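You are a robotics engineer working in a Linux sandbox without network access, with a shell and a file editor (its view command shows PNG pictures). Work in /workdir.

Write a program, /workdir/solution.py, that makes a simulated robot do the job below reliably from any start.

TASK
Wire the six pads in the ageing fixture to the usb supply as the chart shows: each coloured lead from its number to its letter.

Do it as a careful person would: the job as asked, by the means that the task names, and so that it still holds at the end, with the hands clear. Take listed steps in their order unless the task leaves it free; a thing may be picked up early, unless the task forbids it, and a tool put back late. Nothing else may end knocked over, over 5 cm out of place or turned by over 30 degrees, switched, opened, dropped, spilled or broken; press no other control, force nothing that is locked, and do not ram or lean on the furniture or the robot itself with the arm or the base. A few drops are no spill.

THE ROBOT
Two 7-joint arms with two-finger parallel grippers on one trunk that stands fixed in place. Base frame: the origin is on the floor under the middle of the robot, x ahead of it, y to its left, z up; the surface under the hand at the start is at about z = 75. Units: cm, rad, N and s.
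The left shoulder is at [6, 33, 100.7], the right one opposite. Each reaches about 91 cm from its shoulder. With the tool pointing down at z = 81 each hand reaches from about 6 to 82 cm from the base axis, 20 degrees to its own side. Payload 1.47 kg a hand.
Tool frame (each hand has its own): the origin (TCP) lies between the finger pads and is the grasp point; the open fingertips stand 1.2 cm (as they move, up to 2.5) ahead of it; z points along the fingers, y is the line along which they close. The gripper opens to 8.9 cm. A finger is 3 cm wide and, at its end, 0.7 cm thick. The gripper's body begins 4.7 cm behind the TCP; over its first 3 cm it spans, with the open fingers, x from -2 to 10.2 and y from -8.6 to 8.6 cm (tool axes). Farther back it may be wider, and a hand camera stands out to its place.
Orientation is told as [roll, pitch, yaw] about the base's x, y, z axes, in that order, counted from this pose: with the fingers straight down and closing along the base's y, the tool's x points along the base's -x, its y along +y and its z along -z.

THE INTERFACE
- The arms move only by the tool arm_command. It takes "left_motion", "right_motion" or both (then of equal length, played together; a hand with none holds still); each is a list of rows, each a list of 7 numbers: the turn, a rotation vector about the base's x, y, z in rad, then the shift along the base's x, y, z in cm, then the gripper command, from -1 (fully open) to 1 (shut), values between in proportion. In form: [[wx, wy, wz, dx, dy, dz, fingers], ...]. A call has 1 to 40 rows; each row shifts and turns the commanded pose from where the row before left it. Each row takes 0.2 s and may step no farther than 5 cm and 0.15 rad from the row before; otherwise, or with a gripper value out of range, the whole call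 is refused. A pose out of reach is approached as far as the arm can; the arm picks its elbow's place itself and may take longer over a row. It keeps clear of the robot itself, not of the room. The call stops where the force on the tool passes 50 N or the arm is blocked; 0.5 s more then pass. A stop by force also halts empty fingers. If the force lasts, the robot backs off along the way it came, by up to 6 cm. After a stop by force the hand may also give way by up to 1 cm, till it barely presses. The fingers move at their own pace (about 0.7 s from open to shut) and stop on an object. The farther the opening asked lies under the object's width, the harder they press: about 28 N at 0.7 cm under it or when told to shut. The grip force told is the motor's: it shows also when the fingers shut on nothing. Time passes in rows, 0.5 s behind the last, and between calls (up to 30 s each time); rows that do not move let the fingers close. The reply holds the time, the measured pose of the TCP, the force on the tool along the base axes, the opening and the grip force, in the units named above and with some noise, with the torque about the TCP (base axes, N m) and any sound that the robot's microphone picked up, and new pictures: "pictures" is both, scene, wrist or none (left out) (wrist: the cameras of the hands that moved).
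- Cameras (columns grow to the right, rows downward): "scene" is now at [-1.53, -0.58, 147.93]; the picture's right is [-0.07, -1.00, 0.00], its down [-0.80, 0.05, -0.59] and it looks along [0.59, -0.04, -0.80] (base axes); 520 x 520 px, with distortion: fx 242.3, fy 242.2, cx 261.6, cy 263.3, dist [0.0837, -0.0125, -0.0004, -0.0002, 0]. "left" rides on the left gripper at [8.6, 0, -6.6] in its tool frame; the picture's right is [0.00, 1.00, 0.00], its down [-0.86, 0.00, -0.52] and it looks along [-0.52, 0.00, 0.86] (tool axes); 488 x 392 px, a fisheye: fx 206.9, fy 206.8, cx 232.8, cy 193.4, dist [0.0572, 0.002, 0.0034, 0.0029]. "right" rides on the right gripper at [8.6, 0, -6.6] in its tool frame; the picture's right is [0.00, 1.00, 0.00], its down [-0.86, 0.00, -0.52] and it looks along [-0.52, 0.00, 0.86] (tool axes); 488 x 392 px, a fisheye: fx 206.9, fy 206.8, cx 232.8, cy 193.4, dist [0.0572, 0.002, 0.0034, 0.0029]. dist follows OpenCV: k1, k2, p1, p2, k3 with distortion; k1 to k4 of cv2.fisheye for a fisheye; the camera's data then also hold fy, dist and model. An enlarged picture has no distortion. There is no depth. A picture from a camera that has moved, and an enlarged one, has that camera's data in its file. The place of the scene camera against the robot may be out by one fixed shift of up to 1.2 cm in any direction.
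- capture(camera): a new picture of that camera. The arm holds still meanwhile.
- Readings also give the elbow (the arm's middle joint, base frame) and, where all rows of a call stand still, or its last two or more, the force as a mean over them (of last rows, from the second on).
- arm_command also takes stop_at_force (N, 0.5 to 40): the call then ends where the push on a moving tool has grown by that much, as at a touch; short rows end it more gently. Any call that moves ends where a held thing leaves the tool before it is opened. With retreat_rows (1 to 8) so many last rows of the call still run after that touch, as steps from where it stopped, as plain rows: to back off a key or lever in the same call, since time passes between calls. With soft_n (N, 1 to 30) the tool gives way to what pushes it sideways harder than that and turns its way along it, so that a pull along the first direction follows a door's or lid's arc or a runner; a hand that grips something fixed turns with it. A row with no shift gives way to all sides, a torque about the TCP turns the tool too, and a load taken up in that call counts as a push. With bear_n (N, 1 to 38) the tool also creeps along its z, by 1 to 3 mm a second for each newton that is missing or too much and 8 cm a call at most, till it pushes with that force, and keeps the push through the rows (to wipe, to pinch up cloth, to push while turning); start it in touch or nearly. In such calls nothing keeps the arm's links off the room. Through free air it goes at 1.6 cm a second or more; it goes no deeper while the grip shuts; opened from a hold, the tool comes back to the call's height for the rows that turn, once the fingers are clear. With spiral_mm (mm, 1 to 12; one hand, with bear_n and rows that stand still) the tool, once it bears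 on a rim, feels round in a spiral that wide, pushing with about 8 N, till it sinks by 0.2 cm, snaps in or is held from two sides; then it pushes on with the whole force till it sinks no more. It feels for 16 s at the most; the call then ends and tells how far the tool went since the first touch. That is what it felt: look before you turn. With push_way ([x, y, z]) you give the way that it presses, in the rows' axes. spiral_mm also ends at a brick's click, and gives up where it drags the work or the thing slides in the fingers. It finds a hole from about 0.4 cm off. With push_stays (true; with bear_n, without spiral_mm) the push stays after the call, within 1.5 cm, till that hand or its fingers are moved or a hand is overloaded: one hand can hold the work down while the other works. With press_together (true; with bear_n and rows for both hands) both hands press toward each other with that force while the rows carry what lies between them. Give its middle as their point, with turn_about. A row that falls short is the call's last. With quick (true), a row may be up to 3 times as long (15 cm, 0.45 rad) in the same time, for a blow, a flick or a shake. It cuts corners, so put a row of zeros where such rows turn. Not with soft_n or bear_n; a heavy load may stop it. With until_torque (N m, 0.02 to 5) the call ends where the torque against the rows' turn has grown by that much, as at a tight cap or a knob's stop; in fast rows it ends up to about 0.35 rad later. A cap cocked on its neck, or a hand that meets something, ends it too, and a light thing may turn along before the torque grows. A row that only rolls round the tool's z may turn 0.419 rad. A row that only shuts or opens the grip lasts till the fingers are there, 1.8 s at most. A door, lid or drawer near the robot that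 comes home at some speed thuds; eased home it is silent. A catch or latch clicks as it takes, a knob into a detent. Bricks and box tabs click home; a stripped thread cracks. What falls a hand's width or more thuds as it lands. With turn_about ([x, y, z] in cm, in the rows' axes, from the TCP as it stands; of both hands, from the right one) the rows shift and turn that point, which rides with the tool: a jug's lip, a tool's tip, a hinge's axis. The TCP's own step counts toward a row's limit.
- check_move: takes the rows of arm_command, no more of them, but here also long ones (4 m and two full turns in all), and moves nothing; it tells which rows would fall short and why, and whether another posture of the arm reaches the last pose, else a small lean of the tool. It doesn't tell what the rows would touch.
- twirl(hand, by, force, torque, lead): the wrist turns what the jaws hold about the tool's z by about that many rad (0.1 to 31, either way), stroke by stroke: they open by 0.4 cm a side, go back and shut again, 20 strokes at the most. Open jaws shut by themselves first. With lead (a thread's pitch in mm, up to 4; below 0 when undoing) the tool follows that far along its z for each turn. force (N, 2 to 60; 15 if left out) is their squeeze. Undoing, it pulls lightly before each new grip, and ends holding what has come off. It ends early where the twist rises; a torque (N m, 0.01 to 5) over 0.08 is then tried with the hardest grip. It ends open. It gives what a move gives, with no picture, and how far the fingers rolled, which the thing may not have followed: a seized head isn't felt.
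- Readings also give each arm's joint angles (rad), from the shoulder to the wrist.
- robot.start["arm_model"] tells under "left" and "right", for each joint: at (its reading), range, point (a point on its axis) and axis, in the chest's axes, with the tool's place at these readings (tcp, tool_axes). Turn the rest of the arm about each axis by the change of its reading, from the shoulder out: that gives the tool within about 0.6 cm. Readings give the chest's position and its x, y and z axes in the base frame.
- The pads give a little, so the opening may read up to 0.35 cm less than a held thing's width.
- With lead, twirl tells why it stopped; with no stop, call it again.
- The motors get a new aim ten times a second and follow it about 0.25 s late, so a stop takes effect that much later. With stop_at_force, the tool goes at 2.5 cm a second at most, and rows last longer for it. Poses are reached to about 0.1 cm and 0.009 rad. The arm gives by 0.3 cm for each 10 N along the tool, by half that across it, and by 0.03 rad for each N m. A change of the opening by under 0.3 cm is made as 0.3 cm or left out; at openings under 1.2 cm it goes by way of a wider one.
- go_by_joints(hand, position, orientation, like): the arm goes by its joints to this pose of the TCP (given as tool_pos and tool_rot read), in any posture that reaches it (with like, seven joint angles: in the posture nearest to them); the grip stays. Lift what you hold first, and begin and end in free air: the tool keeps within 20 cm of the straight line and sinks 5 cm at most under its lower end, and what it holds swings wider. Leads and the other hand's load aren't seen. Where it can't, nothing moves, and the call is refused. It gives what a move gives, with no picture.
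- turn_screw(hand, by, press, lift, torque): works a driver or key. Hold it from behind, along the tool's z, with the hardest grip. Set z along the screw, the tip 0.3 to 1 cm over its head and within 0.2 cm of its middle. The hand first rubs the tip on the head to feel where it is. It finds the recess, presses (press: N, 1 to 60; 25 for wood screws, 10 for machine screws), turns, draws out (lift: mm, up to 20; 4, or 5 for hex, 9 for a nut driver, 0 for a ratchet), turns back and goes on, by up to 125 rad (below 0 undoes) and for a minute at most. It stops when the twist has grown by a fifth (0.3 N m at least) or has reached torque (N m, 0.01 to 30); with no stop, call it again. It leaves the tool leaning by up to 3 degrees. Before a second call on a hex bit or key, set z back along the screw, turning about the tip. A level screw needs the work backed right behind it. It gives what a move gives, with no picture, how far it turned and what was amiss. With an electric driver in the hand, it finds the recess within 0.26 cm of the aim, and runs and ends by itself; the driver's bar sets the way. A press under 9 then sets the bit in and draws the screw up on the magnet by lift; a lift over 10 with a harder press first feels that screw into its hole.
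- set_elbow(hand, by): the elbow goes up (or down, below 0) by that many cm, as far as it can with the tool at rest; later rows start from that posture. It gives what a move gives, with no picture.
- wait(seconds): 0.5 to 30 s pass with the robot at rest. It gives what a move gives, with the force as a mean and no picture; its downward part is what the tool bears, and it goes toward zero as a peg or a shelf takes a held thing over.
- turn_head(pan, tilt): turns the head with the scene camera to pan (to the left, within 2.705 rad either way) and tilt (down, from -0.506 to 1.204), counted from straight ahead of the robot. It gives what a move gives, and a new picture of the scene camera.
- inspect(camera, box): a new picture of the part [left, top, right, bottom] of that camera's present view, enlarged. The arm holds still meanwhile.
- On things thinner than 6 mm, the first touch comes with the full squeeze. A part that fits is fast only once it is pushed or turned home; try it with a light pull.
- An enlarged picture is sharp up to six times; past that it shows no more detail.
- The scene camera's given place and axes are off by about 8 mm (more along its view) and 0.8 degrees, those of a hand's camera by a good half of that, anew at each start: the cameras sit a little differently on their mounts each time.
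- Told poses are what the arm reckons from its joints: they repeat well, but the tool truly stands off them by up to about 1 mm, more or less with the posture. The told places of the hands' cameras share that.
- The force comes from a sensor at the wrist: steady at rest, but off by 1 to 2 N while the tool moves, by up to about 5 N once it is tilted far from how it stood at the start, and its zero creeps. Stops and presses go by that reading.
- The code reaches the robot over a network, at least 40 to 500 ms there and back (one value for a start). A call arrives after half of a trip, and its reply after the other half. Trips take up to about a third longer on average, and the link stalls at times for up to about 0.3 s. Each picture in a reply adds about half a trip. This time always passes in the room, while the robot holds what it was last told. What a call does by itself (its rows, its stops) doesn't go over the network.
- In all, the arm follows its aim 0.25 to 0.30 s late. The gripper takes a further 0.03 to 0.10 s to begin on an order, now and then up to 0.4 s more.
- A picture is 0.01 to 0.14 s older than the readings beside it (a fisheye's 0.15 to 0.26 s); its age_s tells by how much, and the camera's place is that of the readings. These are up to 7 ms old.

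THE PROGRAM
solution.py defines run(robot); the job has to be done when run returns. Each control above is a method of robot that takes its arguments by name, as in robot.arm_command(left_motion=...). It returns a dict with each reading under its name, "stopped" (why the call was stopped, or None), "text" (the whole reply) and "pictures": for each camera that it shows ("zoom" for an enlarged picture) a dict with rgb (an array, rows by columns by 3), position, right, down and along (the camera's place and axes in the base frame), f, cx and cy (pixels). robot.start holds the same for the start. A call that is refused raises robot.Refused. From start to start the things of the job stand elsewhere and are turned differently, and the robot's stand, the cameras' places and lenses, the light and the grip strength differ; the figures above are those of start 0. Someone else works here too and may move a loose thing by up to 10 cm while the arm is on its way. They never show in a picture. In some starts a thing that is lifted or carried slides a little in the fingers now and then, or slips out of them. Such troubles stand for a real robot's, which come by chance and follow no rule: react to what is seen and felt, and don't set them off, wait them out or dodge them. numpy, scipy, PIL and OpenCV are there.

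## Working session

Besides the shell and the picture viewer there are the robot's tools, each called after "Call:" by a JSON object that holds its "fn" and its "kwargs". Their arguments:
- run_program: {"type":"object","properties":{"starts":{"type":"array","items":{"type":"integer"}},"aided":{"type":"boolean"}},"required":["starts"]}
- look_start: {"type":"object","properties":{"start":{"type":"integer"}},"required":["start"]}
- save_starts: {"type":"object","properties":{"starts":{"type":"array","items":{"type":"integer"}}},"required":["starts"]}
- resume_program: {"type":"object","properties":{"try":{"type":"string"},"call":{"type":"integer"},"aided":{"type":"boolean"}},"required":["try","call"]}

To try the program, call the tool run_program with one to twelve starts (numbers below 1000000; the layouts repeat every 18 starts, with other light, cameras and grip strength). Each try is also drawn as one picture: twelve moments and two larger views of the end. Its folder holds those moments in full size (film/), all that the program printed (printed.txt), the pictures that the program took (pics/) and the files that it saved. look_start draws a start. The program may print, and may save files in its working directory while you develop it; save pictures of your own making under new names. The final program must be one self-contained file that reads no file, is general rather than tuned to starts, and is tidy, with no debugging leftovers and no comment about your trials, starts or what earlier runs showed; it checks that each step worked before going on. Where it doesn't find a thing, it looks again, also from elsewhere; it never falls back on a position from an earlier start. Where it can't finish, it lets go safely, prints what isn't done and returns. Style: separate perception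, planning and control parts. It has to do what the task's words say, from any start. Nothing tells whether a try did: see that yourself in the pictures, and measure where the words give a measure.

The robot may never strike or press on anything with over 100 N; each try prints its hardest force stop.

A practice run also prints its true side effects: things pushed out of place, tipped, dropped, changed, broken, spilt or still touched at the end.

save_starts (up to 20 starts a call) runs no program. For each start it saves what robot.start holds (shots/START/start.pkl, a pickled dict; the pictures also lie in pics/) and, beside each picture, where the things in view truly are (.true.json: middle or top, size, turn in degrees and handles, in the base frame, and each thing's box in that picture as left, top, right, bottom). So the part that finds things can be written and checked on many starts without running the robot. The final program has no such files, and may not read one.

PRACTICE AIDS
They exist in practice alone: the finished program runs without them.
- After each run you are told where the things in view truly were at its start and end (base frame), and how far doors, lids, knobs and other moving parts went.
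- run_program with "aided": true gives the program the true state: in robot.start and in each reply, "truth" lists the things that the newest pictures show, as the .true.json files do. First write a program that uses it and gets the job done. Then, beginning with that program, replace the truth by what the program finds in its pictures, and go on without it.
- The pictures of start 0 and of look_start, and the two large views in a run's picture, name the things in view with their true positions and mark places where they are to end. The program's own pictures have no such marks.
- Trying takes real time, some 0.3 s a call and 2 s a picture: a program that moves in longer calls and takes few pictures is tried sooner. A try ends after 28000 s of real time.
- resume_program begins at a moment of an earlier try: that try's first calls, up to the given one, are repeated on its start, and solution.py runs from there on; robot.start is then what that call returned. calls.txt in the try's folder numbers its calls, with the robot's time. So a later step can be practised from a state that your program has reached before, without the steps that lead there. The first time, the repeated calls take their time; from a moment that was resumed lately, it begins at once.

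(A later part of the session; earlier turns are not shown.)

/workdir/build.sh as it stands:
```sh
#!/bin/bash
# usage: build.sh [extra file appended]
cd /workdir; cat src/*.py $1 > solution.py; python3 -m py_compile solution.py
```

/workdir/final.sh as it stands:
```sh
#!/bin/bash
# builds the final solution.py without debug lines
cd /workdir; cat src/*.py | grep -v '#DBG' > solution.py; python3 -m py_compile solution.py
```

```bash
cd /workdir && ./final.sh && python3 lint.py solution.py; grep -n "DBG\|log(\|show(" solution.py | head; cat dbg.py; cat src/30_plugs.py
```

```text
no doc heading; no doc wrap; no doc box_corners; no doc grey; no doc ramp; no doc is_mat; no doc in_reach; no doc cheapest; 
undefined []
long [] lines 2033
triple blanks []
_LOG=[]
TIME_CAP=3300
import pickle
_KEPT=[]
def keep(view,**k):
    n=sum(l[:1].isdigit() and ' seated ' in l for l in _LOG)-1; _KEPT.append(n); pickle.dump(dict(picture=view.picture,**k),open('hand%02d_%d.pkl'%(n,_KEPT.count(n)),'wb'))
def log(*a):
    _LOG.append(' '.join(str(x) for x in a)); open('log.txt','w').write('\n'.join(_LOG)+'\n')
def describe(g):
    if isinstance(g,Plug): return '%s %s (%.1f %.1f) %.0fdeg s%.2f%s'%(g.kind.name,g.colour,*g.centre[:2],np.degrees(g.yaw),g.fit,'E'*g.on_edge)
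    if isinstance(g,Sweep): return describe(g.plug)+' | %s SWEEP %s %s cost%.1f'%(g.hand[0],g.pose.vector().round(1),g.way.round(1),g.cost)
    if isinstance(g,Pull): return describe(g.plug)+' | %s PULL at(%.0f,%.0f) by(%.0f,%.0f) cost%.1f'%(g.hand[0],*g.pose.position[:2],*(g.goal.position-g.pose.position)[:2],g.cost)
    return describe(g.plug)+' | %s %s%s off%.1f in%.0f yaw%.0f lean%.2f esc%.1f cost%.1f entry%s'%(g.hand[0],'direct' if g.purpose==SEAT else g.purpose.upper(),'',(g.pose.position-g.plug.centre)@heading(g.plug.yaw),g.entry@heading(g.plug.yaw),np.degrees(g.pose.yaw),g.pose.roll,np.linalg.norm(g.escape),g.cost,'' if g.landing is None else g.hover().offset(g.landing.position)[:2].round(1))
def show(arm, tag=''):
    r=arm.rig.readings
    log(tag, '%.0fs'%r['time'], arm.pose.vector().round(2).tolist(), 'F', arm.reading('wrist_force').tolist(), 'w', arm.opening, arm.reading('grip_force'), (r['stopped'] or '')[:50])
def finish(job):
    print('seated',len(job.bench.seated),'actions',sum(not l.startswith(' ') and '|' in l for l in _LOG),'probes',sum(l.startswith('  probe') for l in _LOG),'pops',sum(l.startswith('  !!') and 'pop' in l for l in _LOG))
# =============================================================================
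# Perception: the leads on the table
# =============================================================================

@dataclass
class Plug:
    """A loose plug: the middle of its body and the way its tip points."""
    colour: str
    kind: Kind
    centre: np.ndarray
    yaw: float
    on_edge: bool = False
    score: float = 0.0

    @property
    def end(self):
        return self.colour, self.kind

    @property
    def height(self):
        return self.parts()[0][3]

    @property
    def fit(self):
        """The score for each cm^2 of the body: about 1.3 for a plug in plain view."""
        return self.score / (self.kind.length * self.kind.width)

    def tail(self):
        """Where the cord leaves the sleeve."""
        return self.centre - (self.kind.length / 2 + self.kind.sleeve) * heading(self.yaw)

    def parts(self):
        """Body, tip and sleeve, each as (middle along the plug, length, width, height)."""
        k, order = self.kind, -1 if self.on_edge else 1
        return ((0.0, k.length, *(k.width, k.height)[::order]),
                ((k.length + k.tip_length) / 2, k.tip_length, *(k.tip_width, k.tip_height)[::order]),
                (-k.length / 2 - k.sleeve, 2 * k.sleeve, 1.2 * CORD, 1.2 * CORD))


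def ramp(values, middle, width):
    return np.clip((values - middle) / width + 0.5, 0, 1)


def is_mat(hue, saturation):
    return (hue > 140) & (hue < 200) & (saturation > 0.35)


def levelled(view):
    """The picture, with its exposure evened out by the green mat."""
    rgb = view.rgb.astype(np.float32) / 255
    hue, saturation, value = cv2.split(cv2.cvtColor(rgb, cv2.COLOR_RGB2HSV))
    mat = is_mat(hue, saturation) & (value > 0.15)
    return rgb * np.float32(0.6 / np.percentile(value[mat], 60) if mat.any() else 1)


def colour_shares(rgb, step):
    """How far each cell of a map shows each lead's colour, bare metal and the mat."""
    hue, saturation, value = cv2.split(cv2.cvtColor(rgb, cv2.COLOR_RGB2HSV))
    vivid = ramp(saturation * value, 0.085, 0.04) * ramp(saturation, 0.36, 0.16)
    bands = {"red": (-40, 12), "orange": (12, 36), "yellow": (36, 110), "mat": (110, 203), "blue": (203, 320)}
    hue = (hue + 40) % 360 - 40
    shares = {name: vivid * ((hue >= low) & (hue < high)) for name, (low, high) in bands.items()}
    size = (int(4.0 / step),) * 2
    ground = (cv2.blur(value * shares["mat"], size) + 0.01) / (cv2.blur(shares["mat"], size) + 0.02)
    dark = 1 - ramp(value / ground, 0.58, 0.16)
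    neutral = 1 - vivid + shares["mat"] * dark
    shares["mat"] *= 1 - dark
    shares["white"] = neutral * ramp(value, 0.55, 0.15)
    fringes = cv2.dilate(shares["red"] + shares["orange"], np.ones((int(0.4 / step) | 1,) * 2, np.uint8))
    shares["black"] = (neutral - shares["white"]) * (1 - ramp(value / ground, 0.66, 0.16)) * (1 - fringes)
    shares["metal"] = neutral - shares["white"] - shares["black"]
    return shares


class TableMap:
    """The table from above, out of pictures taken from one place; rows run along x."""

    def __init__(self, views, panels, centre, size, step, height=WIDE.height / 2):
        self.eye, self.step = views[0].position, step
        level = np.array([centre[0], centre[1], TABLE_Z + height])
        self.points = patch(level, across(0.0), heading(0.0), size[1], size[0], step)
        rgb = np.zeros(self.points.shape, np.float32)
        seen = np.zeros(rgb.shape[:2], bool)
        for view in views:
            inside = view.shows(self.points)
            rgb[inside] = view.sample(self.points, levelled(view))[inside]
            seen |= inside
        self.rgb = rgb #DBG
        shares = colour_shares(rgb, step)
        span = int(4.5 / step) | 1
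        mat = np.pad(np.uint8(shares["mat"] > 0.5), span)
        table = cv2.morphologyEx(mat, cv2.MORPH_CLOSE, np.ones((span, span), np.uint8))[span:-span, span:-span] > 0
        self.table = table & seen & ((self.points - panels[0].centre) @ heading(panels[0].yaw) < -0.3)
        self.shares = {name: np.float32(share * self.table) for name, share in shares.items()}
        self.seam = np.zeros_like(self.shares["mat"])

    def at(self, image, points):
        """An image laid out like the map, at the points."""
        cells = (np.asarray(points)[..., :2] - self.points[0, 0, :2]) / self.step
        return ndimage.map_coordinates(image, np.moveaxis(cells, -1, 0), order=1)

    def on_level(self, points, z):
        """Where the eye's lines of sight through the points are at that height."""
        return self.eye + (points - self.eye) * (self.eye[2] - z) / (self.eye[2] - points[..., 2:])

    def blurred(self, image, width):
        return cv2.GaussianBlur(np.float32(image), (0, 0), width / self.step)

    def margin(self):
        """A map of how far from the table's edge each cell is."""
        return ndimage.distance_transform_edt(np.pad(self.table, 1))[1:-1, 1:-1] * self.step

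    def clutter(self):
        """A map of all that lies on the mat."""
        return np.float32(self.table - self.shares["mat"])

    def other_leads(self, *colours):
        """A map of the leads that have none of these colours."""
        return sum((self.shares[name] for name in COLOURS if name not in colours), np.zeros_like(self.seam))

    def crossings(self, image, start, end):
        """About how many of the cords in an image lie across a straight way."""
        return self.at(image, np.linspace(start, end, 100)).mean() * np.linalg.norm(end - start) / CORD

    def area(self, image, centre, yaw, length, width):
        """The cm^2 that an image fills of a rectangle."""
        return 0.01 * self.at(image, patch(centre, heading(yaw), across(yaw), length, width, 0.1)).sum()

    def find_seam(self, yaw):
        """The joint between two mats, a dark line longer than any lead, as (normal, offset); or None."""
        dark, lines = self.on_level(self.points[self.shares["black"] > 0.5], TABLE_Z), []
        for normal in map(heading, yaw + np.linspace(-0.02, 0.02, 41)):
            counts, edges = np.histogram(dark @ normal, np.arange(0, 100, 0.05))
            counts = np.convolve(counts, np.ones(4), "same")
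            lines.append((counts.max(), normal, edges[counts.argmax()]))
        count, normal, offset = max(lines, key=lambda line: line[0])
        return (normal, offset) if count * self.step ** 2 > 0.12 * LEAD_LENGTH else None

    def erase_seam(self, normal, offset):
        """Counts the seam as mat, except where something black lies across it."""
        near = np.abs(self.on_level(self.points, TABLE_Z) @ normal - offset) < 0.4
        crosswise = np.ones((int(0.6 / self.step) | 1, 1), np.uint8)
        thick = cv2.morphologyEx(self.shares["black"], cv2.MORPH_OPEN, crosswise)
        self.seam = near * (self.shares["black"] - thick)
        self.shares["black"] -= self.seam
        self.shares["mat"] += self.seam

    def window(self, centre, radius):
        low, high = ((centre[:2] + side * radius - self.points[0, 0, :2]) / self.step for side in (-1, 1))
        return tuple(slice(max(int(a), 0), max(int(b) + 1, 0)) for a, b in zip(low, high))

    def outlines(self, plug, points, margin=0.0):
        """How far each of the plug's parts hides the points from the eye."""
        axes = np.array([heading(plug.yaw), across(plug.yaw)])
        sight = plug.centre - self.eye
        slope = np.append(axes @ sight / -sight[2], 0.0)
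        normal = np.array([-slope[1], slope[0]]) / (np.linalg.norm(slope) + 1e-9)
        u, v = np.moveaxis((points - plug.centre) @ axes.T, -1, 0)
        found = []
        for middle, length, width, height in plug.parts():
            outside = np.maximum.reduce([
                np.abs(u - middle) - (length + height * abs(slope[0])) / 2,
                np.abs(v) - (width + height * abs(slope[1])) / 2,
                np.abs((u - middle) * normal[0] + v * normal[1]) - np.abs(normal) @ [length, width] / 2])
            found.append(np.float32(1 - ramp(outside, margin, 2 * self.step)))
        return found[0], found[1] * (1 - found[0]), found[2] * (1 - found[0])

    def evidence(self, colour, where):
        """How much each cell of a window speaks for a plug's body, tip and sleeve."""
        own, mat = self.shares[colour][where], self.shares["mat"][where] + ~self.table[where]
        neutral = sum(self.shares[name][where] for name in ("white", "black", "metal"))
        opposite = {"white": self.shares["black"][where], "black": self.shares["white"][where]}.get(colour, neutral)
        return own - mat - 0.5 * opposite, 0.6 * (neutral - mat) - 0.3 * own, 1.5 * own - mat

    def cover(self, plug, colour):
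        """The cm^2 of the plug's body on which a cord of that colour lies."""
        where = self.window(plug.centre, 3.0)
        return (self.outlines(plug, self.points[where], -0.2)[0] * self.shares[colour][where]).sum() * self.step ** 2

    def fit_plug(self, colour, kind, near):
        """The plug of that colour and kind that best fits the map near a point, flat or on its edge."""
        flat = self.fit_shape(Plug(colour, kind, near, 0.0))
        if flat.fit > 0.95:
            return flat
        on_edge = self.fit_shape(Plug(colour, kind, near, 0.0, True))
        return on_edge if on_edge.score > flat.score + 0.6 else flat

    def fit_shape(self, model):
        """The model plug, shifted and turned to where it fits the map best."""
        colour, near = model.colour, model.centre
        where = self.window(near, 4.6)
        points, evidence = self.points[where], self.evidence(colour, where)
        skip = max(int(0.15 / self.step), 1)
        coarse = [np.ascontiguousarray(layer[::skip, ::skip], np.float32) for layer in evidence]
        grid = patch(near, across(0.0), heading(0.0), 6.2, 6.2, self.step * skip)
        if np.any(np.less(coarse[0].shape, grid.shape[:2])):
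            return model
        guesses = []
        for yaw in np.radians(np.arange(0, 360, 10)):
            masks = self.outlines(replace(model, yaw=yaw), grid)
            scores = sum(cv2.matchTemplate(layer, mask, cv2.TM_CCORR) for layer, mask in zip(coarse, masks))
            row, column = np.unravel_index(scores.argmax(), scores.shape)
            guesses.append((scores.max(), *(points[row * skip, column * skip] + near - grid[0, 0])[:2], yaw))
        _, x, y, yaw = max(guesses)
        guess = replace(model, centre=np.array([x, y, TABLE_Z + model.kind.height / 2]), yaw=yaw)
        return self.refined(guess, points, evidence, 0.5)

    def refined(self, plug, points, evidence, reach):
        """The plug, moved by up to about reach to where it fits the evidence at the points best."""
        def posed(x, score=0.0):
            return replace(plug, centre=plug.centre + [x[0], x[1], 0.0], yaw=wrap(plug.yaw + x[2]), score=score)

        close = sum(self.outlines(plug, points, reach)) > 0
        points, evidence = points[close], [layer[close] for layer in evidence]

        def misfit(x):
            return -sum(mask @ layer for mask, layer in zip(self.outlines(posed(x), points), evidence)) * self.step ** 2

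        result = minimize(misfit, np.zeros(3), method="Nelder-Mead",
                          options={"initial_simplex": 0.08 * np.eye(4, 3, -1), "xatol": 0.005, "fatol": 0.01})
        return posed(result.x, -result.fun)

    def is_askew(self, plug):
        """Whether a seated plug, given as it should stand, has been turned or drawn out by a tug on its cord."""
        where = self.window(plug.centre, 3.5)
        seen = self.refined(plug, self.points[where], [self.evidence(plug.colour, where)[0] * self.table[where]], 1.0)
        log('  *stand', plug.kind.name, plug.colour, '%.1fdeg' % np.degrees(wrap(seen.yaw - plug.yaw)), (seen.centre - plug.centre)[:2].round(2), '%.2f' % seen.fit) #DBG
        return abs(wrap(seen.yaw - plug.yaw)) > 0.07 or (plug.centre - seen.centre) @ heading(plug.yaw) > 0.25

    def plugs(self, colour, kinds, tried=()):
        """The loose plugs of a colour, one of each kind at the most; each vain try at a place casts doubt on it."""
        def belief(plug):
            doubt = 0.15 * min(sum(np.linalg.norm(place - plug.centre) < 1.2 for place in tried), 4)
            return plug.score * (plug.fit > 0.5 + doubt) * (1 - doubt) if plug.fit < 1.9 else 0.0

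        thick = self.blurred(self.shares[colour], 0.55)
        spots = []
        while kinds and len(spots) < len(kinds) + 4 and thick.max() > 0.4:
            near = self.points[np.unravel_index(thick.argmax(), thick.shape)]
            spots.append([self.fit_plug(colour, kind, near) for kind in kinds])
            where = self.window(near, 5.0)
            taken = self.outlines(max(spots[-1], key=lambda plug: plug.score), self.points[where], 0.5)[0]
            thick[where] *= (taken == 0) & (np.linalg.norm(self.points[where] - near, axis=-1) > 1.0)
        options = [[None] + [spot[i] for spot in spots if belief(spot[i]) > 0] for i in range(len(kinds))]
        choices = [[plug for plug in choice if plug] for choice in product(*options)]
        return max((plugs for plugs in choices
                    if all(np.linalg.norm(a.centre - b.centre) > 1.2 for a, b in combinations(plugs, 2))),
                   key=lambda plugs: sum(map(belief, plugs)))

    def trace_cord(self, plug, length):
        """Points along a plug's cord, half a cm apart; it is followed under other cords too."""
        own, mat = self.shares[plug.colour], self.shares["mat"] - self.seam + ~self.table
        gain = self.blurred(1.3 * own - 0.8 * mat - 0.2, 0.08)
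        turns = np.linspace(-0.66, 0.66, 13)
        paths = self.on_level(plug.tail(), self.points[0, 0, 2])[None, None]
        yaws, scores, setbacks, best = np.array([plug.yaw + np.pi]), np.zeros(1), np.zeros(1), (0.0, paths[0])
        for _ in range(int(2 * length)):
            parents = np.repeat(np.arange(len(paths)), len(turns))
            yaws = (yaws[:, None] + turns).ravel()
            steps = 0.5 * np.column_stack([np.cos(yaws), np.sin(yaws), 0 * yaws])
            ends = paths[parents, -1] + steps
            gains = (self.at(gain, ends) + self.at(gain, ends - steps / 2)) / 2 - np.tile(1.5 * turns ** 2, len(paths))
            scores, setbacks = scores[parents] + gains, np.maximum(setbacks[parents] - gains, 0)
            order = np.argsort(-scores)
            order = order[setbacks[order] < 4.0]
            if not len(order):
                break
            cells = np.round(np.column_stack([ends[:, :2] / 0.25, yaws / 0.25]))[order] @ [1e6, 1e3, 1]
            kept = order[np.sort(np.unique(cells, return_index=True)[1])[:200]]
            paths = np.concatenate([paths[parents[kept]], ends[kept, None]], axis=1)
            yaws, scores, setbacks = yaws[kept], scores[kept], setbacks[kept]
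            best = max(best, (scores[0], paths[0]), key=lambda option: option[0])
        path = best[1]
        again = np.tril(np.linalg.norm(path[:, None] - path, axis=-1) < 0.33, -4).any(1)
        retraced = np.flatnonzero(np.convolve(again, np.ones(5))[4:] == 5)
        return path[:retraced[0]] if len(retraced) else path

    def lies_over(self, colour, cord):
        """The cm of a traced cord that a lead of that colour hides."""
        return 0.125 * self.at(self.shares[colour], np.linspace(cord[:-1], cord[1:], 4, endpoint=False)).sum()

    def lost_plug(self, twin):
        """A stand-in for a plug that doesn't show, past the end of what shows of the twin's cord; or None."""
        cord = self.trace_cord(twin, LEAD_LENGTH + 8.0)
        if len(cord) < 16:
            return None
        yaw = np.arctan2(*(cord[-1] - cord[-4])[1::-1])
        return Plug(twin.colour, twin.kind.other, cord[-1] + 3.0 * heading(yaw), yaw)


def bridged(share, gap):
    """The cords in a map, with straight breaks of up to gap cells filled in."""
    cords = cv2.morphologyEx(np.uint8(share > 0.5), cv2.MORPH_OPEN, np.ones((3, 3), np.uint8))
    half, filled = int(gap / 2), []
    for yaw in np.radians(np.arange(0, 180, 15)):
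        line, end = np.zeros((2 * half + 1,) * 2, np.uint8), np.int32(half * heading(yaw)[:2])
        cv2.line(line, half + end, half - end, 1)
        filled.append(cv2.morphologyEx(cords, cv2.MORPH_CLOSE, line | line[::-1, ::-1]))
    return np.max(filled, axis=0)


class Surroundings:
    """What lies on and round a plug and would be in the fingers' way."""

    def __init__(self, table, plug):
        self.table, self.plug = table, plug
        where = table.window(plug.centre, 9.0)
        points = table.points[where]
        own = sum(table.outlines(plug, points, 0.2))
        for point in table.trace_cord(plug, 6.0):
            own += np.linalg.norm(points - point, axis=-1) < 0.45
        self.clutter = table.clutter()
        self.clutter[where] *= own < 0.5
        disc = cv2.getStructuringElement(cv2.MORPH_ELLIPSE, (int(0.75 / table.step) | 1,) * 2)
        self.bulk = cv2.morphologyEx(self.clutter, cv2.MORPH_OPEN, disc)
        self.cover = np.zeros_like(self.clutter)
        where = table.window(plug.centre, 5.0)
        hidden = bridged(table.shares[plug.colour][where] * self.clutter[where], 4.0 / table.step)
        others = table.other_leads(plug.colour)[where]
        self.cover[where] = table.outlines(plug, table.points[where], -0.2)[0] * np.maximum(others, hidden)
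        self.clutter += self.cover

    def crossings(self):
        """Whether a cord lies on the plug's body, and whether one lies on or right by its tip."""
        plug, kind = self.plug, self.plug.kind
        end = plug.centre + (kind.length / 2 + kind.tip_length / 2) * heading(plug.yaw)
        return (self.areas(plug.centre, plug.yaw, kind.length, kind.width)[2] > 0.1,
                self.areas(end, plug.yaw, kind.tip_length, kind.width + 1.5)[0] > 0.25)

    def areas(self, centre, yaw, length, width):
        """The cm^2 of cords, of thicker things, and of cords on top of the plug, in a rectangle."""
        return [self.table.area(layer, centre, yaw, length, width) for layer in (self.clutter, self.bulk, self.cover)]
```

```bash
cd /workdir && cat src/40_plan.py
```

```text
# =============================================================================
# Planning
# =============================================================================

REACH = (30.0, 70.0)       # of the wrist from the shoulder, seen from above
LEAD_SPAN = 40.0           # how far a plug may be laid from its seated twin
CARRY_Z = 84.0
OVERHANG = 0.6             # of a plug's body past the fingers, in the best grip
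BITE = 0.7                 # of a plug's body in the front hand's fingers, in a handover
ROOM = 6.6                 # from a box, for an upright grip on a plug that lies along it
OUTER = 20.0               # from the boxes, where a lead may hang over the table's edge
EASY = 4.5                 # the cost of a grip under which no other way is weighed
DETOUR = 5.0               # the cost of laying a plug down and taking it anew
SEAT, PASS, MOVE = "seat", "pass", "move"       # what a plug is taken for
OTHER = {"left": "right", "right": "left"}


@dataclass(frozen=True)
class Pose:
    """A place of the TCP; yaw counts on past a full turn, as the wrist winds."""
    position: np.ndarray
    yaw: float
    pitch: float = 0.0
    roll: float = 0.0

    def vector(self):
        return np.array([*self.position, self.roll, self.pitch, self.yaw])

    def axes(self):
        return tool_axes(self.roll, self.pitch, self.yaw)

    def shifted(self, shift):
        return replace(self, position=self.position + shift)

    def withdrawn(self, distance):
        return self.shifted(-distance * self.axes()[:, 2])

    def offset(self, points):
        """How far points lie ahead of this pose, to its left and over it."""
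        return (points - self.position) @ np.array([heading(self.yaw), across(self.yaw), UP]).T


@dataclass
class Grip:
    """A way to take hold of a plug.

    The fingers come down at entry from the pose and slide to it, which pushes
    other cords off the plug; the escape draws the plug out from under them.
    """
    plug: Plug
    hand: str
    pose: Pose
    cost: float
    opening: float
    entry: np.ndarray
    escape: np.ndarray
    purpose: str
    landing: Pose = None
    only_to_move: bool = False
    felt: bool = False

    def hover(self):
        """The pose from which the fingers go down, with their tips just over the plug."""
        return self.pose.shifted(self.entry).withdrawn(self.plug.height)

    def is_easy(self):
        return self.cost < EASY + DETOUR * self.only_to_move


@dataclass
class Held:
    """A plug between the fingers: its middle in the tool frame, and whether it points toward the camera's side."""
    plug: Plug
    centre: np.ndarray
    flipped: bool


@dataclass
class Sweep:
    """A push along the table with the shut fingers."""
    plug: Plug
    hand: str
    pose: Pose
    cost: float
    way: np.ndarray


@dataclass
class Pull:
    """A grip on a plug's cord, a pose on the way, and the one where it is let go."""
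    plug: Plug
    hand: str
    pose: Pose
    cost: float
    via: Pose
    goal: Pose


def bearing(hand, position):
    """The heading from a hand's shoulder to a position."""
    return np.arctan2(position[1] - 33.0 * SIDE[hand], position[0] - 6.0)


def wound(hand, position, yaw):
    """The yaw, give or take full turns, that lies in the wrist's range."""
    first = bearing(hand, position) - 0.15 * SIDE[hand]
    return first + SIDE[hand] * (SIDE[hand] * (yaw - first) % (2 * np.pi))


def stretch(hand, position):
    """How far a position is from a hand's shoulder, seen from above."""
    return np.hypot(position[0] - 6.0, position[1] - 33.0 * SIDE[hand])


def in_reach(hand, pose):
    return all(REACH[0] < stretch(hand, part.position) < REACH[1] for part in (pose, pose.withdrawn(25.0)))


def gripper_hull():
    """Points on the nearly shut gripper and its camera, in the tool frame."""
    heights = np.arange(0, 14, 0.2)
    widths = np.interp(heights, [0, 1.8, 1.9, 4.5, 6.0, 6.4, 6.85, 7.2], [1.6, 1.75, 2.25, 2.65, 3.7, 4.35, 5.5, 6.1])
    depths = [(-1.5, 0, 1.5) if height < 7.2 else (-2.0, 2.5, 5.4 if height < 8.4 else 10.2) for height in heights]
    return np.array([(x, side * min(width, 3.0 if x > 3 else width), FINGERTIP - height)
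                     for height, width, xs in zip(heights, widths, depths) for side in (-1, 0, 1) for x in xs])


HULL = gripper_hull()


class Bench:
    """The two boxes, the socket for each plug, and which plugs are seated, lie rolled over or have jammed."""

    def __init__(self, panels, wiring):
        self.panels, self.wiring = panels, wiring
        self.seated, self.rolled, self.jams = set(), set(), Counter()
        self.forward = heading(panels[0].yaw)

    def socket(self, colour, kind):
        panel = self.panels[kind is SMALL]
        return Pose(panel.sockets()[self.wiring[colour, kind]], panel.yaw)

    def purpose(self, plug):
        """A plug that lies rolled over, or keeps jamming, is squared by passing it from hand to hand."""
        return PASS if plug.end in self.rolled or self.jams[plug.end] > 1 else SEAT

    def hands_for(self, plug):
        """The hands that can start a plug on the way to its socket, the one nearer to that first."""
        place = self.socket(*plug.end).position - 1.5 * self.forward
        hands = sorted(SIDE, key=lambda hand: stretch(hand, place))
        return hands if self.purpose(plug) == PASS or stretch(hands[1], place) < REACH[1] else hands[:1]

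    def can_fetch(self, plug, place):
        """Whether a plug could go to its socket from a place."""
        return any(all(REACH[0] < stretch(hand, place + [0, y, 0]) < REACH[1] for y in (-4, 4))
                   for hand in self.hands_for(plug))

    def seated_plug(self, colour, kind):
        socket = self.socket(colour, kind)
        return Plug(colour, kind, socket.position - kind.length / 2 * self.forward, socket.yaw)

    def loose_kinds(self, colour):
        return [kind for kind in (WIDE, SMALL) if (colour, kind) not in self.seated]

    def gap(self, point):
        return min(panel.distance(point) for panel in self.panels)

    def may_drag(self, plug, way):
        """Whether a plug may go that way: a lead that is loose at both ends could slide off the table."""
        anchored = len(self.loose_kinds(plug.colour)) < 2
        return anchored or self.gap(plug.centre + way) < OUTER or way @ self.forward > -0.5

    def clears_plugs(self, pose):
        """Whether the gripper keeps off the seated plugs."""
        points = pose.position + HULL @ pose.axes().T
        return not any((np.abs(self.socket(*end).offset(points) + [2, 0, 0]) < [2, 1.0, 0.7]).all(1).any()
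                       for end in self.seated)

    def is_clear(self, pose, margin=0.2):
        """Whether the gripper keeps off the boxes, the seated plugs and what stands behind the faces."""
        points = pose.position + HULL @ pose.axes().T
        for panel in self.panels:
            low = points[:, 2] < TABLE_Z + BOX_HEIGHT + margin / 4
            behind = (points - panel.centre) @ heading(panel.yaw) > 3.0
            if np.any((panel.distance(points) < margin) & (low | behind)):
                return False
        return self.clears_plugs(pose)

    def shade(self, end, point):
        """How much a seated plug and the start of its cord would be in the way to a point (0 to 1)."""
        ahead, aside, _ = self.socket(*end).offset(point)
        return float((0.6 * ramp(ahead, -7, 2) + 0.4 * ramp(ahead, -11, 4)) * (1 - ramp(abs(aside), 3.5, 2)))

    def burial(self, colour, point):
        """How likely a lead is to hang across a point once both its plugs are seated."""
        first, second = (self.socket(colour, kind) for kind in (WIDE, SMALL))
        ahead, aside, _ = first.shifted((second.position - first.position) / 2).offset(point)
        span = np.linalg.norm(second.position - first.position)
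        sag = 0.6 * (52 - span) * max(1 - (2 * aside / span) ** 2, 0) ** 0.7
        spread = 2 + 0.25 * sag
        return (sag > 0) * 2 / spread * np.exp(-0.5 * ((ahead + 4 + sag) / spread) ** 2)


def holding_pose(hand, point, yaw, opening, lean, height):
    """The pose that has the point between the fingertips, the lower one at a height over the table."""
    axis = tool_axes(lean, 0.0, yaw)[:, 2]
    z = TABLE_Z + height + FINGERTIP * np.cos(lean) + (opening / 2 + FINGER_THICKNESS) * abs(np.sin(lean))
    position = point + axis * (z - point[2]) / axis[2]
    return Pose(position, wound(hand, position, yaw), 0.0, lean)


def footing(around, point, yaw, opening):
    """How badly fingers of this opening would be hindered in coming down round a point."""
    return np.dot([1.0, 12.0, 4.0], around.areas(point, yaw, FINGER_WIDTH + 0.5, opening + 1.65))


def repeats(pose, earlier, radius=0.8):
    """How many of the earlier poses were at about this place."""
    return sum(np.linalg.norm(other.position - pose.position) < radius for other in earlier if other)


def vain_tries(plug, tries, way):
    """The earlier tries of one way (Grip, Sweep or Pull) that left the plug where it now lies."""
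    return [earlier for earlier in tries
            if isinstance(earlier, way) and np.linalg.norm(earlier.plug.centre - plug.centre) < 2.0]


def cheapest(actions):
    return min(filter(None, actions), key=lambda action: action.cost, default=None)


def serves(purpose, plug, bench, hand, flipped, lean, overhang):
    """Whether a grip does for a purpose; for a handover it has to leave the other hand its part of the body."""
    hands, most = bench.hands_for(plug), plug.kind.length - 1.3
    if purpose == SEAT:
        return hand in hands and not flipped and OVERHANG <= overhang <= most
    return purpose == PASS and not lean and (hand != hands[0] and overhang == BITE - FINGER_WIDTH if flipped
                                             else hand == hands[0] and BITE + 0.4 <= overhang <= most)


def body_grips(around, bench, hands, purpose):
    """The grips on a plug's body; those that don't serve the purpose can still move it."""
    plug, kind, ahead = around.plug, around.plug.kind, heading(around.plug.yaw)
    narrow, roomy = kind.width + 0.65, kind.width + 1.2
    on_body, on_tip = around.crossings()
    for overhang in (OVERHANG, 0.9, 1.15, 1.5, 1.85, -0.1, -0.7, -1.3, -1.9, BITE - FINGER_WIDTH):
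        point = plug.centre + (kind.length / 2 - overhang - FINGER_WIDTH / 2) * ahead + 0.1 * UP
        slides = (0.0, 1.0, -1.0, 2.0, -2.0) if overhang > 0 else (0.0,)
        hindrances = [footing(around, point + slide * ahead, plug.yaw, narrow) for slide in slides]
        free = footing(around, point, plug.yaw, roomy) < 0.1
        for hand, flip in product(hands, (0.0, np.pi)):
            poses = (holding_pose(hand, point, plug.yaw + flip, narrow, lean, 0.15 * (lean == 0))
                     for lean in (0.0, 0.09, -0.09, 0.17, -0.17))
            pose = next((pose for pose in poses if bench.is_clear(pose)), None)
            if pose is None or not in_reach(hand, pose):
                continue
            use = purpose if serves(purpose, plug, bench, hand, flip, pose.roll, overhang) else MOVE
            cost = float(bool(flip) != plug.on_edge) if use == PASS else abs(overhang - OVERHANG) + 0.5 * bool(flip)
            cost += DETOUR * (use == MOVE) + 4 * abs(pose.roll) + 0.3 * hindrances[0]
            for slide, hindrance in zip(slides, hindrances):
                escape = (-2.5 * np.sign(overhang) if on_tip or on_body and slide <= 0 else 3.0 * (slide > 0)) * ahead
                yield Grip(plug, hand, pose, cost + hindrance + 0.2 * abs(slide),
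                           roomy if free and not (pose.roll or slide) else narrow, slide * ahead, escape, use)


def plan_grip(around, bench, hands, tries, purpose):
    """The best grip on a plug, or None; what has failed where the plug now lies counts against."""
    failed = [earlier.hover() for earlier in vain_tries(around.plug, tries, Grip)]
    grips = list(body_grips(around, bench, hands, purpose))
    for grip in grips:
        twists = grip.purpose == SEAT and grip.plug.kind is WIDE and grip.hand == "right"
        grip.cost += (0.1 * abs(grip.pose.yaw) + 0.5 * twists + 1.5 * len(failed) + 2 * repeats(grip.hover(), failed)
                      + 0.15 * sum(earlier.hand == grip.hand for earlier in tries[1:]))
    for grip in sorted(grips, key=lambda grip: grip.cost):
        if bench.is_clear(grip.pose.shifted(grip.entry)):
            freed = grip.pose.shifted(grip.escape + 0.3 * UP)
            can_escape = in_reach(grip.hand, freed) and bench.is_clear(freed) and bench.may_drag(grip.plug, grip.escape)
            return replace(grip, escape=grip.escape * can_escape)
    return None


def plan_landing(around, grip, bench, tries):
    """Where the fingers come down shut, if other cords lie so near that open ones might take them in."""
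    def clutter(pose, width):
        tips = pose.withdrawn(-FINGERTIP).position + 0.2 * heading(pose.yaw)
        return around.areas(tips, pose.yaw, FINGER_WIDTH + 0.8, width)[0]

    hover, options = grip.hover(), []
    if clutter(hover, grip.opening + 1.75) < 0.15:
        return None
    for radius, turn in ((0.0, 0.0), *product((1.0, 2.0, 3.0, 4.0), np.radians(np.arange(0, 360, 30)))):
        pose = hover.shifted(radius * heading(hover.yaw + turn))
        if not radius or in_reach(grip.hand, pose) and bench.is_clear(pose):
            used = repeats(pose, [earlier.landing for earlier in tries if isinstance(earlier, Grip)])
            options.append((clutter(pose, 1.7) + 0.12 * radius + 0.5 * used, pose))
    return min(options, key=lambda option: option[0])[1]


def plan_handover(hand, held, square, bench):
    """The pose in which a hand offers a plug, and the other hand's pose and hold.

    One hand has the front of the body and the other its back.  They face each
    other if the plug is held square, and otherwise stand at right angles.
    """
    plug, yaw = held.plug, bench.panels[0].yaw
    side = SIDE[hand if held.flipped else OTHER[hand]]
    place = (bench.socket(plug.colour, WIDE).position + bench.socket(plug.colour, SMALL).position) / 2
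    place = np.array([min(place[0] - 12.0, 56.0), np.clip(place[1], -8.0, 8.0), TABLE_Z + 15.0])
    taken = Held(plug, np.array([-held.centre[0] - FINGER_WIDTH - 0.4, 0.0, 2.0]), not held.flipped)
    offer, take = (Pose(place, yaw + side * np.pi * hold.flipped, 0.0, side * np.pi / (2 if square else 4))
                   for hold in (held, taken))
    return offer.shifted(-offer.axes() @ held.centre), take.shifted(-take.axes() @ taken.centre), taken


def plan_sweep(table, plug, bench, tries):
    """A sweep that brings a plug out from close by a box, by its body or its cord; or None."""
    failed, sweeps = [earlier.pose for earlier in vain_tries(plug, tries, Sweep)], []
    body = plug.centre + np.linspace(1.0, -1.0, 5)[:, None] * plug.kind.length / 2 * heading(plug.yaw)
    line = np.vstack([body, table.trace_cord(plug, 8.0)])
    rooms = np.array([bench.gap(point) for point in line]) - np.where(np.arange(len(line)) < 5, 1.9, 1.1)
    for index, hand, side in product(range(2, len(line), 2), SIDE, (-1, 1)):
        point, back = line[index] * [1, 1, 0] + TABLE_Z * UP, np.linalg.norm(line[index] - plug.centre)
        room = rooms[np.abs((line - point) @ across(bench.panels[0].yaw)) < FINGER_WIDTH / 2 + 0.3].min()
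        start, end = max(room - 0.7, 0.85), ROOM - 1.2 + min(0.6 * back, 3.0)
        pose = holding_pose(hand, point + (bench.gap(point) - start) * bench.forward,
                            bench.panels[0].yaw + side * np.pi / 2, 0.0, -0.5 * side, 0.0)
        way = (start - end) * bench.forward
        if (end > bench.gap(point) - 0.8 and in_reach(hand, pose)
                and all(bench.clears_plugs(pose.shifted(share * way)) for share in (0.0, 0.3))):
            cost = (5.5 + 0.3 * back + 8 * max(start - room, 0) + 0.1 * abs(pose.yaw)
                    + len(failed) + 2 * repeats(pose, failed))
            sweeps.append(Sweep(plug, hand, pose, cost, way))
    return cheapest(sweeps)


def cord_holds(table, plug, bench):
    """The places to grip a plug's cord: (point, heading toward the plug, length of cord to it, hindrance)."""
    cord, clutter = table.trace_cord(plug, 32.0), table.clutter()
    for index in range(3, len(cord) - 2, 2):
        point, yaw = cord[index], np.arctan2(*(cord[index - 2] - cord[index + 2])[1::-1])
        beside, trodden = (sum(table.area(clutter, point + side * 1.15 * across(yaw), yaw, *size) for side in (-1, 1))
                           for size in ((FINGER_WIDTH + 1.0, 1.4), (FINGER_WIDTH + 0.4, 0.9)))
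        hidden = sum(table.lies_over(colour, cord[max(index - 4, 0):index + 5])
                     for colour in COLOURS if colour != plug.colour)
        shade = max((bench.shade(end, point) for end in bench.seated), default=0.0)
        hindrance = 1.5 * beside + 6 * min(trodden / 0.15, 1) + 4 * hidden + 4 * shade
        yield point, yaw, np.linalg.norm(plug.tail() - plug.centre) + 0.5 * index, hindrance


def best_pull(pulls, bench, tries):
    """The cheapest of the pulls that the hand can make, or None; what has failed nearby counts against."""
    failed = [earlier.pose for earlier in vain_tries(pulls[0].plug, tries, Pull)] if pulls else []
    for pull in pulls:
        pull.cost += 0.1 * abs(pull.pose.yaw) + len(failed) + 2 * repeats(pull.pose, failed, 3.0)
    return next((pull for pull in sorted(pulls, key=lambda pull: pull.cost)
                 if all(in_reach(pull.hand, pose) and bench.is_clear(pose, 0.5)
                        and abs(wound(pull.hand, pose.position, pose.yaw) - pose.yaw) < 1
                        for pose in (pull.pose, pull.via, pull.goal))), None)


def drawing_pulls(table, plug, twin, bench):
    """The ways to draw a plug into the open by its cord; twin is the lead's other plug, if known."""
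    crowd, margin = table.blurred(table.other_leads(plug.colour), 1.5), table.margin()
    fixed = table.other_leads(plug.colour, *(colour for colour in COLOURS if len(bench.loose_kinds(colour)) == 2))
    for point, yaw, run, hindrance in cord_holds(table, plug, bench):
        for turn, length in product(np.linspace(-1.5, 1.5, 7), (6.0, 9.0, 12.0, 16.0, 20.0)):
            goal = point - length * heading(yaw + turn)
            line = (plug.centre - goal) * [1, 1, 0]
            spot = goal + run * line / np.linalg.norm(line)
            overdrawn = np.linalg.norm(goal - twin.centre) - (LEAD_LENGTH - run - 5.0) if twin else 0.0
            margins = table.at(margin, [goal, spot])
            if (np.linalg.norm(line) < run + 3.0 or margins[0] < 3.0 or bench.gap(goal) < ROOM + 2.0
                    or not bench.may_drag(plug, goal - point) or overdrawn > 0 and twin.end in bench.seated):
                continue
            ploughed = table.crossings(fixed, point, goal - 2.0 * heading(yaw + turn))
            effort = 3.5 + hindrance + 0.1 * run + 0.08 * length + 0.5 * abs(turn)
            risk = 0.4 * max(overdrawn, 0) + 0.4 * max(length / 2 + 3.0 - run, 0) + 3 * min(ploughed, 2)
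            bad_spot = (40 * table.at(crowd, [spot])[0] + max(ROOM + 3.0 - bench.gap(spot), 0)
                        + max(5.0 - margins[1], 0) + 3 * (not bench.can_fetch(plug, spot))
                        + (max(4.0 - np.linalg.norm(spot - twin.centre), 0) if twin else 0.0))
            for hand, flip in product(SIDE, (0.0, np.pi)):
                pose = holding_pose(hand, point, yaw + flip, 0.0, 0.0, 0.0)
                there = Pose(pose.position + goal - point, pose.yaw + wrap(np.arctan2(line[1], line[0]) - yaw))
                yield Pull(plug, hand, pose, effort + risk + bad_spot, there.withdrawn(1.3), there.withdrawn(0.3))


def hoisting_pulls(table, plug, twin, bench):
    """The ways to fetch a plug from over the table's edge: high up by its cord, and down to one side."""
    crowd, margin = table.blurred(table.other_leads(plug.colour), 2.5), table.margin()
    for point, yaw, run, hindrance in cord_holds(table, plug, bench):
        inward = (twin.tail() - point) * [1, 1, 0]
        hindrance += 4 * max(2.0 - table.at(margin, [point])[0], 0)
        for hand, flip, side in product(SIDE, (0.0, np.pi), (-1, 1)):
            pose = holding_pose(hand, point, yaw + flip, 0.0, 0.0, 0.0)
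            top = pose.shifted(0.55 * inward + min(0.95 * np.linalg.norm(inward), 28.0) * UP)
            goal = pose.shifted(0.55 * inward + 0.7 * side * np.cross(UP, inward) + 3.0 * UP)
            yield Pull(plug, hand, pose, hindrance + run + 20 * table.at(crowd, [goal.position])[0], top, goal)


def plan_order(table, plugs, bench, tries):
    """The loose plugs by lead, in the order that leaves the fewest of them covered."""
    leads, cords = defaultdict(list), {plug.end: table.trace_cord(plug, LEAD_LENGTH / 2) for plug in plugs}
    for plug in plugs:
        leads[plug.colour].append(plug)

    def harm(first, second):
        covered = sum(5 * max(bench.shade(plug.end, other.centre) for plug in leads[first])
                      + 3 * bench.burial(first, other.centre) for other in leads[second])
        shut_in = 1.2 * max(16 - min(bench.gap(other.centre) for other in leads[second]), 0)
        beneath = sum(5 * min(table.cover(plug, second) / 0.3, 1)
                      + 1.5 * min(table.lies_over(second, cords[plug.end]) / 0.3, 1) for plug in leads[first])
        return (covered + shut_in + beneath + 0.05 * bench.gap(leads[first][0].centre)
                + 30 * (len(bench.loose_kinds(second)) < 2)
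                + 4 * max(max(len(tries[plug.end]) for plug in leads[first]) - 12, 0))

    harms = {pair: harm(*pair) for pair in permutations(leads, 2)}
    order = min(permutations(leads), key=lambda order: sum(harms[pair] for pair in combinations(order, 2)))
    return [leads[colour] for colour in order]


class Planner:
    """Picks what to do next from a view of the table; tries holds the earlier actions on each plug."""

    def __init__(self, table, plugs, bench, tries):
        self.table, self.plugs, self.bench, self.tries = table, plugs, bench, tries

    def twin(self, plug):
        end = plug.colour, plug.kind.other
        if end in self.bench.seated:
            return self.bench.seated_plug(*end)
        return next((other for other in self.plugs if other.end == end), None)

    def grip(self, plug, purpose=None):
        """The best grip on a plug; None for the stand-in of one that doesn't show."""
        if not plug.score:
            return None
        return plan_grip(Surroundings(self.table, plug), self.bench, SIDE, self.tries[plug.end],
                         purpose or self.bench.purpose(plug))

    def move_first(self, in_the_way):
        """A good grip that moves one of these plugs aside, or None."""
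        grips = (self.grip(plug, MOVE) for plug in in_the_way if len(self.tries[plug.end]) < 3)
        return next((replace(grip, only_to_move=True) for grip in grips if grip and grip.cost < DETOUR + 6), None)

    def dislodge(self, plug):
        """The best way to bring a plug into the open without a grip on it, or None."""
        table, bench, tries = self.table, self.bench, self.tries[plug.end]
        hangs = not plug.score and table.at(table.margin(), [plug.centre])[0] < 0.5 and bench.gap(plug.centre) > OUTER
        pulls = (hoisting_pulls if hangs else drawing_pulls)(table, plug, self.twin(plug), bench)
        actions = [best_pull(list(pulls), bench, tries)]
        if bench.gap(plug.centre) < ROOM + 0.5:
            actions.append(plan_sweep(table, plug, bench, tries))
        return cheapest(actions)

    def action(self, plug):
        grip = self.grip(plug)
        return grip if grip and grip.is_easy() else cheapest([grip, self.dislodge(plug)])

    def cost_as_first(self, action):
        """The cost of an action, with what it would do to the lead's other plug if that is still loose."""
        plug, twin, bench = action.plug, self.twin(action.plug), self.bench
        if twin is None or twin.end in bench.seated:
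            return action.cost
        return (0.3 * action.cost + 0.5 * max(np.linalg.norm(twin.centre - bench.socket(*plug.end).position) - 28, 0)
                + 1.5 * (bench.gap(twin.centre) < bench.gap(plug.centre)) + 8 * bench.shade(plug.end, twin.centre))

    def make_room(self, action):
        """The action, unless another plug has to be moved out of its way first."""
        if not isinstance(action, Sweep):
            return action
        plug = action.plug
        return self.move_first(other for other in self.plugs if other is not plug
                               and np.linalg.norm(other.centre - plug.centre - action.way) < 4.0) or action

    def next_action(self):
        """Plugs that seated ones would shut in are fetched out first; then the leads go in one by one."""
        bench = self.bench
        for plug in sorted(self.plugs, key=lambda plug: bench.gap(plug.centre)):
            action = bench.gap(plug.centre) < ROOM and len(self.tries[plug.end]) < 8 and self.action(plug)
            if action and not isinstance(action, Grip):
                return self.make_room(action)
            if action and action.purpose == MOVE:
                return replace(action, only_to_move=True)
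        leads = plan_order(self.table, self.plugs, bench, self.tries)
        shaded = self.move_first(other for first, second in combinations(leads, 2) for other in second
                                 if bench.gap(other.centre) < ROOM - 1.0
                                 or any(bench.shade(plug.end, other.centre) > 0.75 for plug in first))
        if shaded:
            return shaded
        for lead in leads:
            actions = [action for action in map(self.action, lead) if action]
            if actions:
                return self.make_room(min(actions, key=self.cost_as_first))
        return None


def look_pose(grip, bench):
    """A pose from which the hand's camera looks steeply down on the plug."""
    centre = grip.plug.centre * [1, 1, 0] + (TABLE_Z + 11.8) * UP
    for ahead, back in ((4, 0), (2, 0), (0, 0), (2, 3), (0, 3), (0, 6)):
        pose = Pose(centre + ahead * heading(grip.pose.yaw) - back * bench.forward, grip.pose.yaw)
        if in_reach(grip.hand, pose) and bench.is_clear(pose, 0.8):
            return pose
    return grip.pose.withdrawn(9.0)


def search_poses(bench):
    """Hands and poses for a look along the table from either side."""
    middle = (bench.panels[0].centre + bench.panels[1].centre) / 2
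    for aside, hand in product((0.0, 22.0), SIDE):
        position = (middle - 14.0 * bench.forward) * [1, 1, 0] + [0, SIDE[hand] * aside, TABLE_Z + 17.0]
        yield hand, Pose(position, SIDE[hand] * np.pi / 2)


def checking_pose(hand, plugs, bench):
    """A pose from which the hand's camera looks straight down on a few seated plugs."""
    middle, yaw = np.mean([plug.centre for plug in plugs], axis=0), bench.panels[0].yaw
    return Pose(middle - 2.0 * bench.forward + 6.0 * SIDE[hand] * across(yaw) + 9.5 * UP, yaw + SIDE[hand] * np.pi / 2)


def plan_laying(hand, pose, held, table, bench):
    """The pose that lays a held plug on a free spot from which it can go to its socket, or None."""
    plug, yaw, options = held.plug, pose.yaw + np.pi * held.flipped, []
    here = (pose.position + pose.axes() @ held.centre) * [1, 1, 0] + plug.centre[2] * UP
    target, twin = bench.socket(*plug.end), (plug.colour, plug.kind.other)
    clutter, margin = table.blurred(table.clutter(), 0.6), table.margin()
    footprint = patch(-1.2 * heading(yaw), heading(yaw), across(yaw), 9.0, 5.0, 0.5)
    others = table.other_leads(plug.colour)
    for spot in patch(here, heading(0.0), across(0.0), 61, 61, 1.0).reshape(-1, 3):
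        shift = spot - here
        if (np.linalg.norm(spot - plug.centre) < 5 or table.at(margin, [spot])[0] < 7 or bench.gap(spot) < ROOM + 3.5
                or not bench.may_drag(plug, spot - plug.centre)
                or twin in bench.seated and np.linalg.norm(spot - bench.socket(*twin).position) > LEAD_SPAN):
            continue
        cost = (30 * table.at(clutter, spot + footprint).mean() + 0.15 * np.linalg.norm(shift)
                + 0.6 * table.crossings(others, here, spot)
                + 0.1 * max(-shift @ heading(yaw), 0) + 0.03 * np.linalg.norm(spot - target.position))
        options.append((cost, spot))
    for _, spot in sorted(options, key=lambda option: option[0]):
        goal = holding_pose(hand, spot + held.centre[0] * heading(pose.yaw), pose.yaw, 0.0, 0.0, 0.0)
        if (abs(goal.yaw - pose.yaw) < 1 and in_reach(hand, goal) and bench.is_clear(goal, 1.0)
                and bench.can_fetch(plug, spot)):
            return goal
    return None


def carry_path(start, goal, bench):
    """Poses at carrying height from start to over the goal; the turn is made well off the boxes."""
    def raised(pose, distance):
        position = pose.position * [1, 1, 0] + CARRY_Z * UP
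        beyond = (position - bench.panels[0].centre) @ bench.forward + distance
        return Pose(position - max(beyond, 0) * bench.forward, pose.yaw)

    distance = 11.0 if abs(start.yaw - goal.yaw) > 2.2 else 7.0
    return [raised(start, distance), raised(goal, distance), raised(goal, 0.0)]
```

```bash
cd /workdir && cp -r src src_038 && ./build.sh dbg.py
```

```text
(no output)
```

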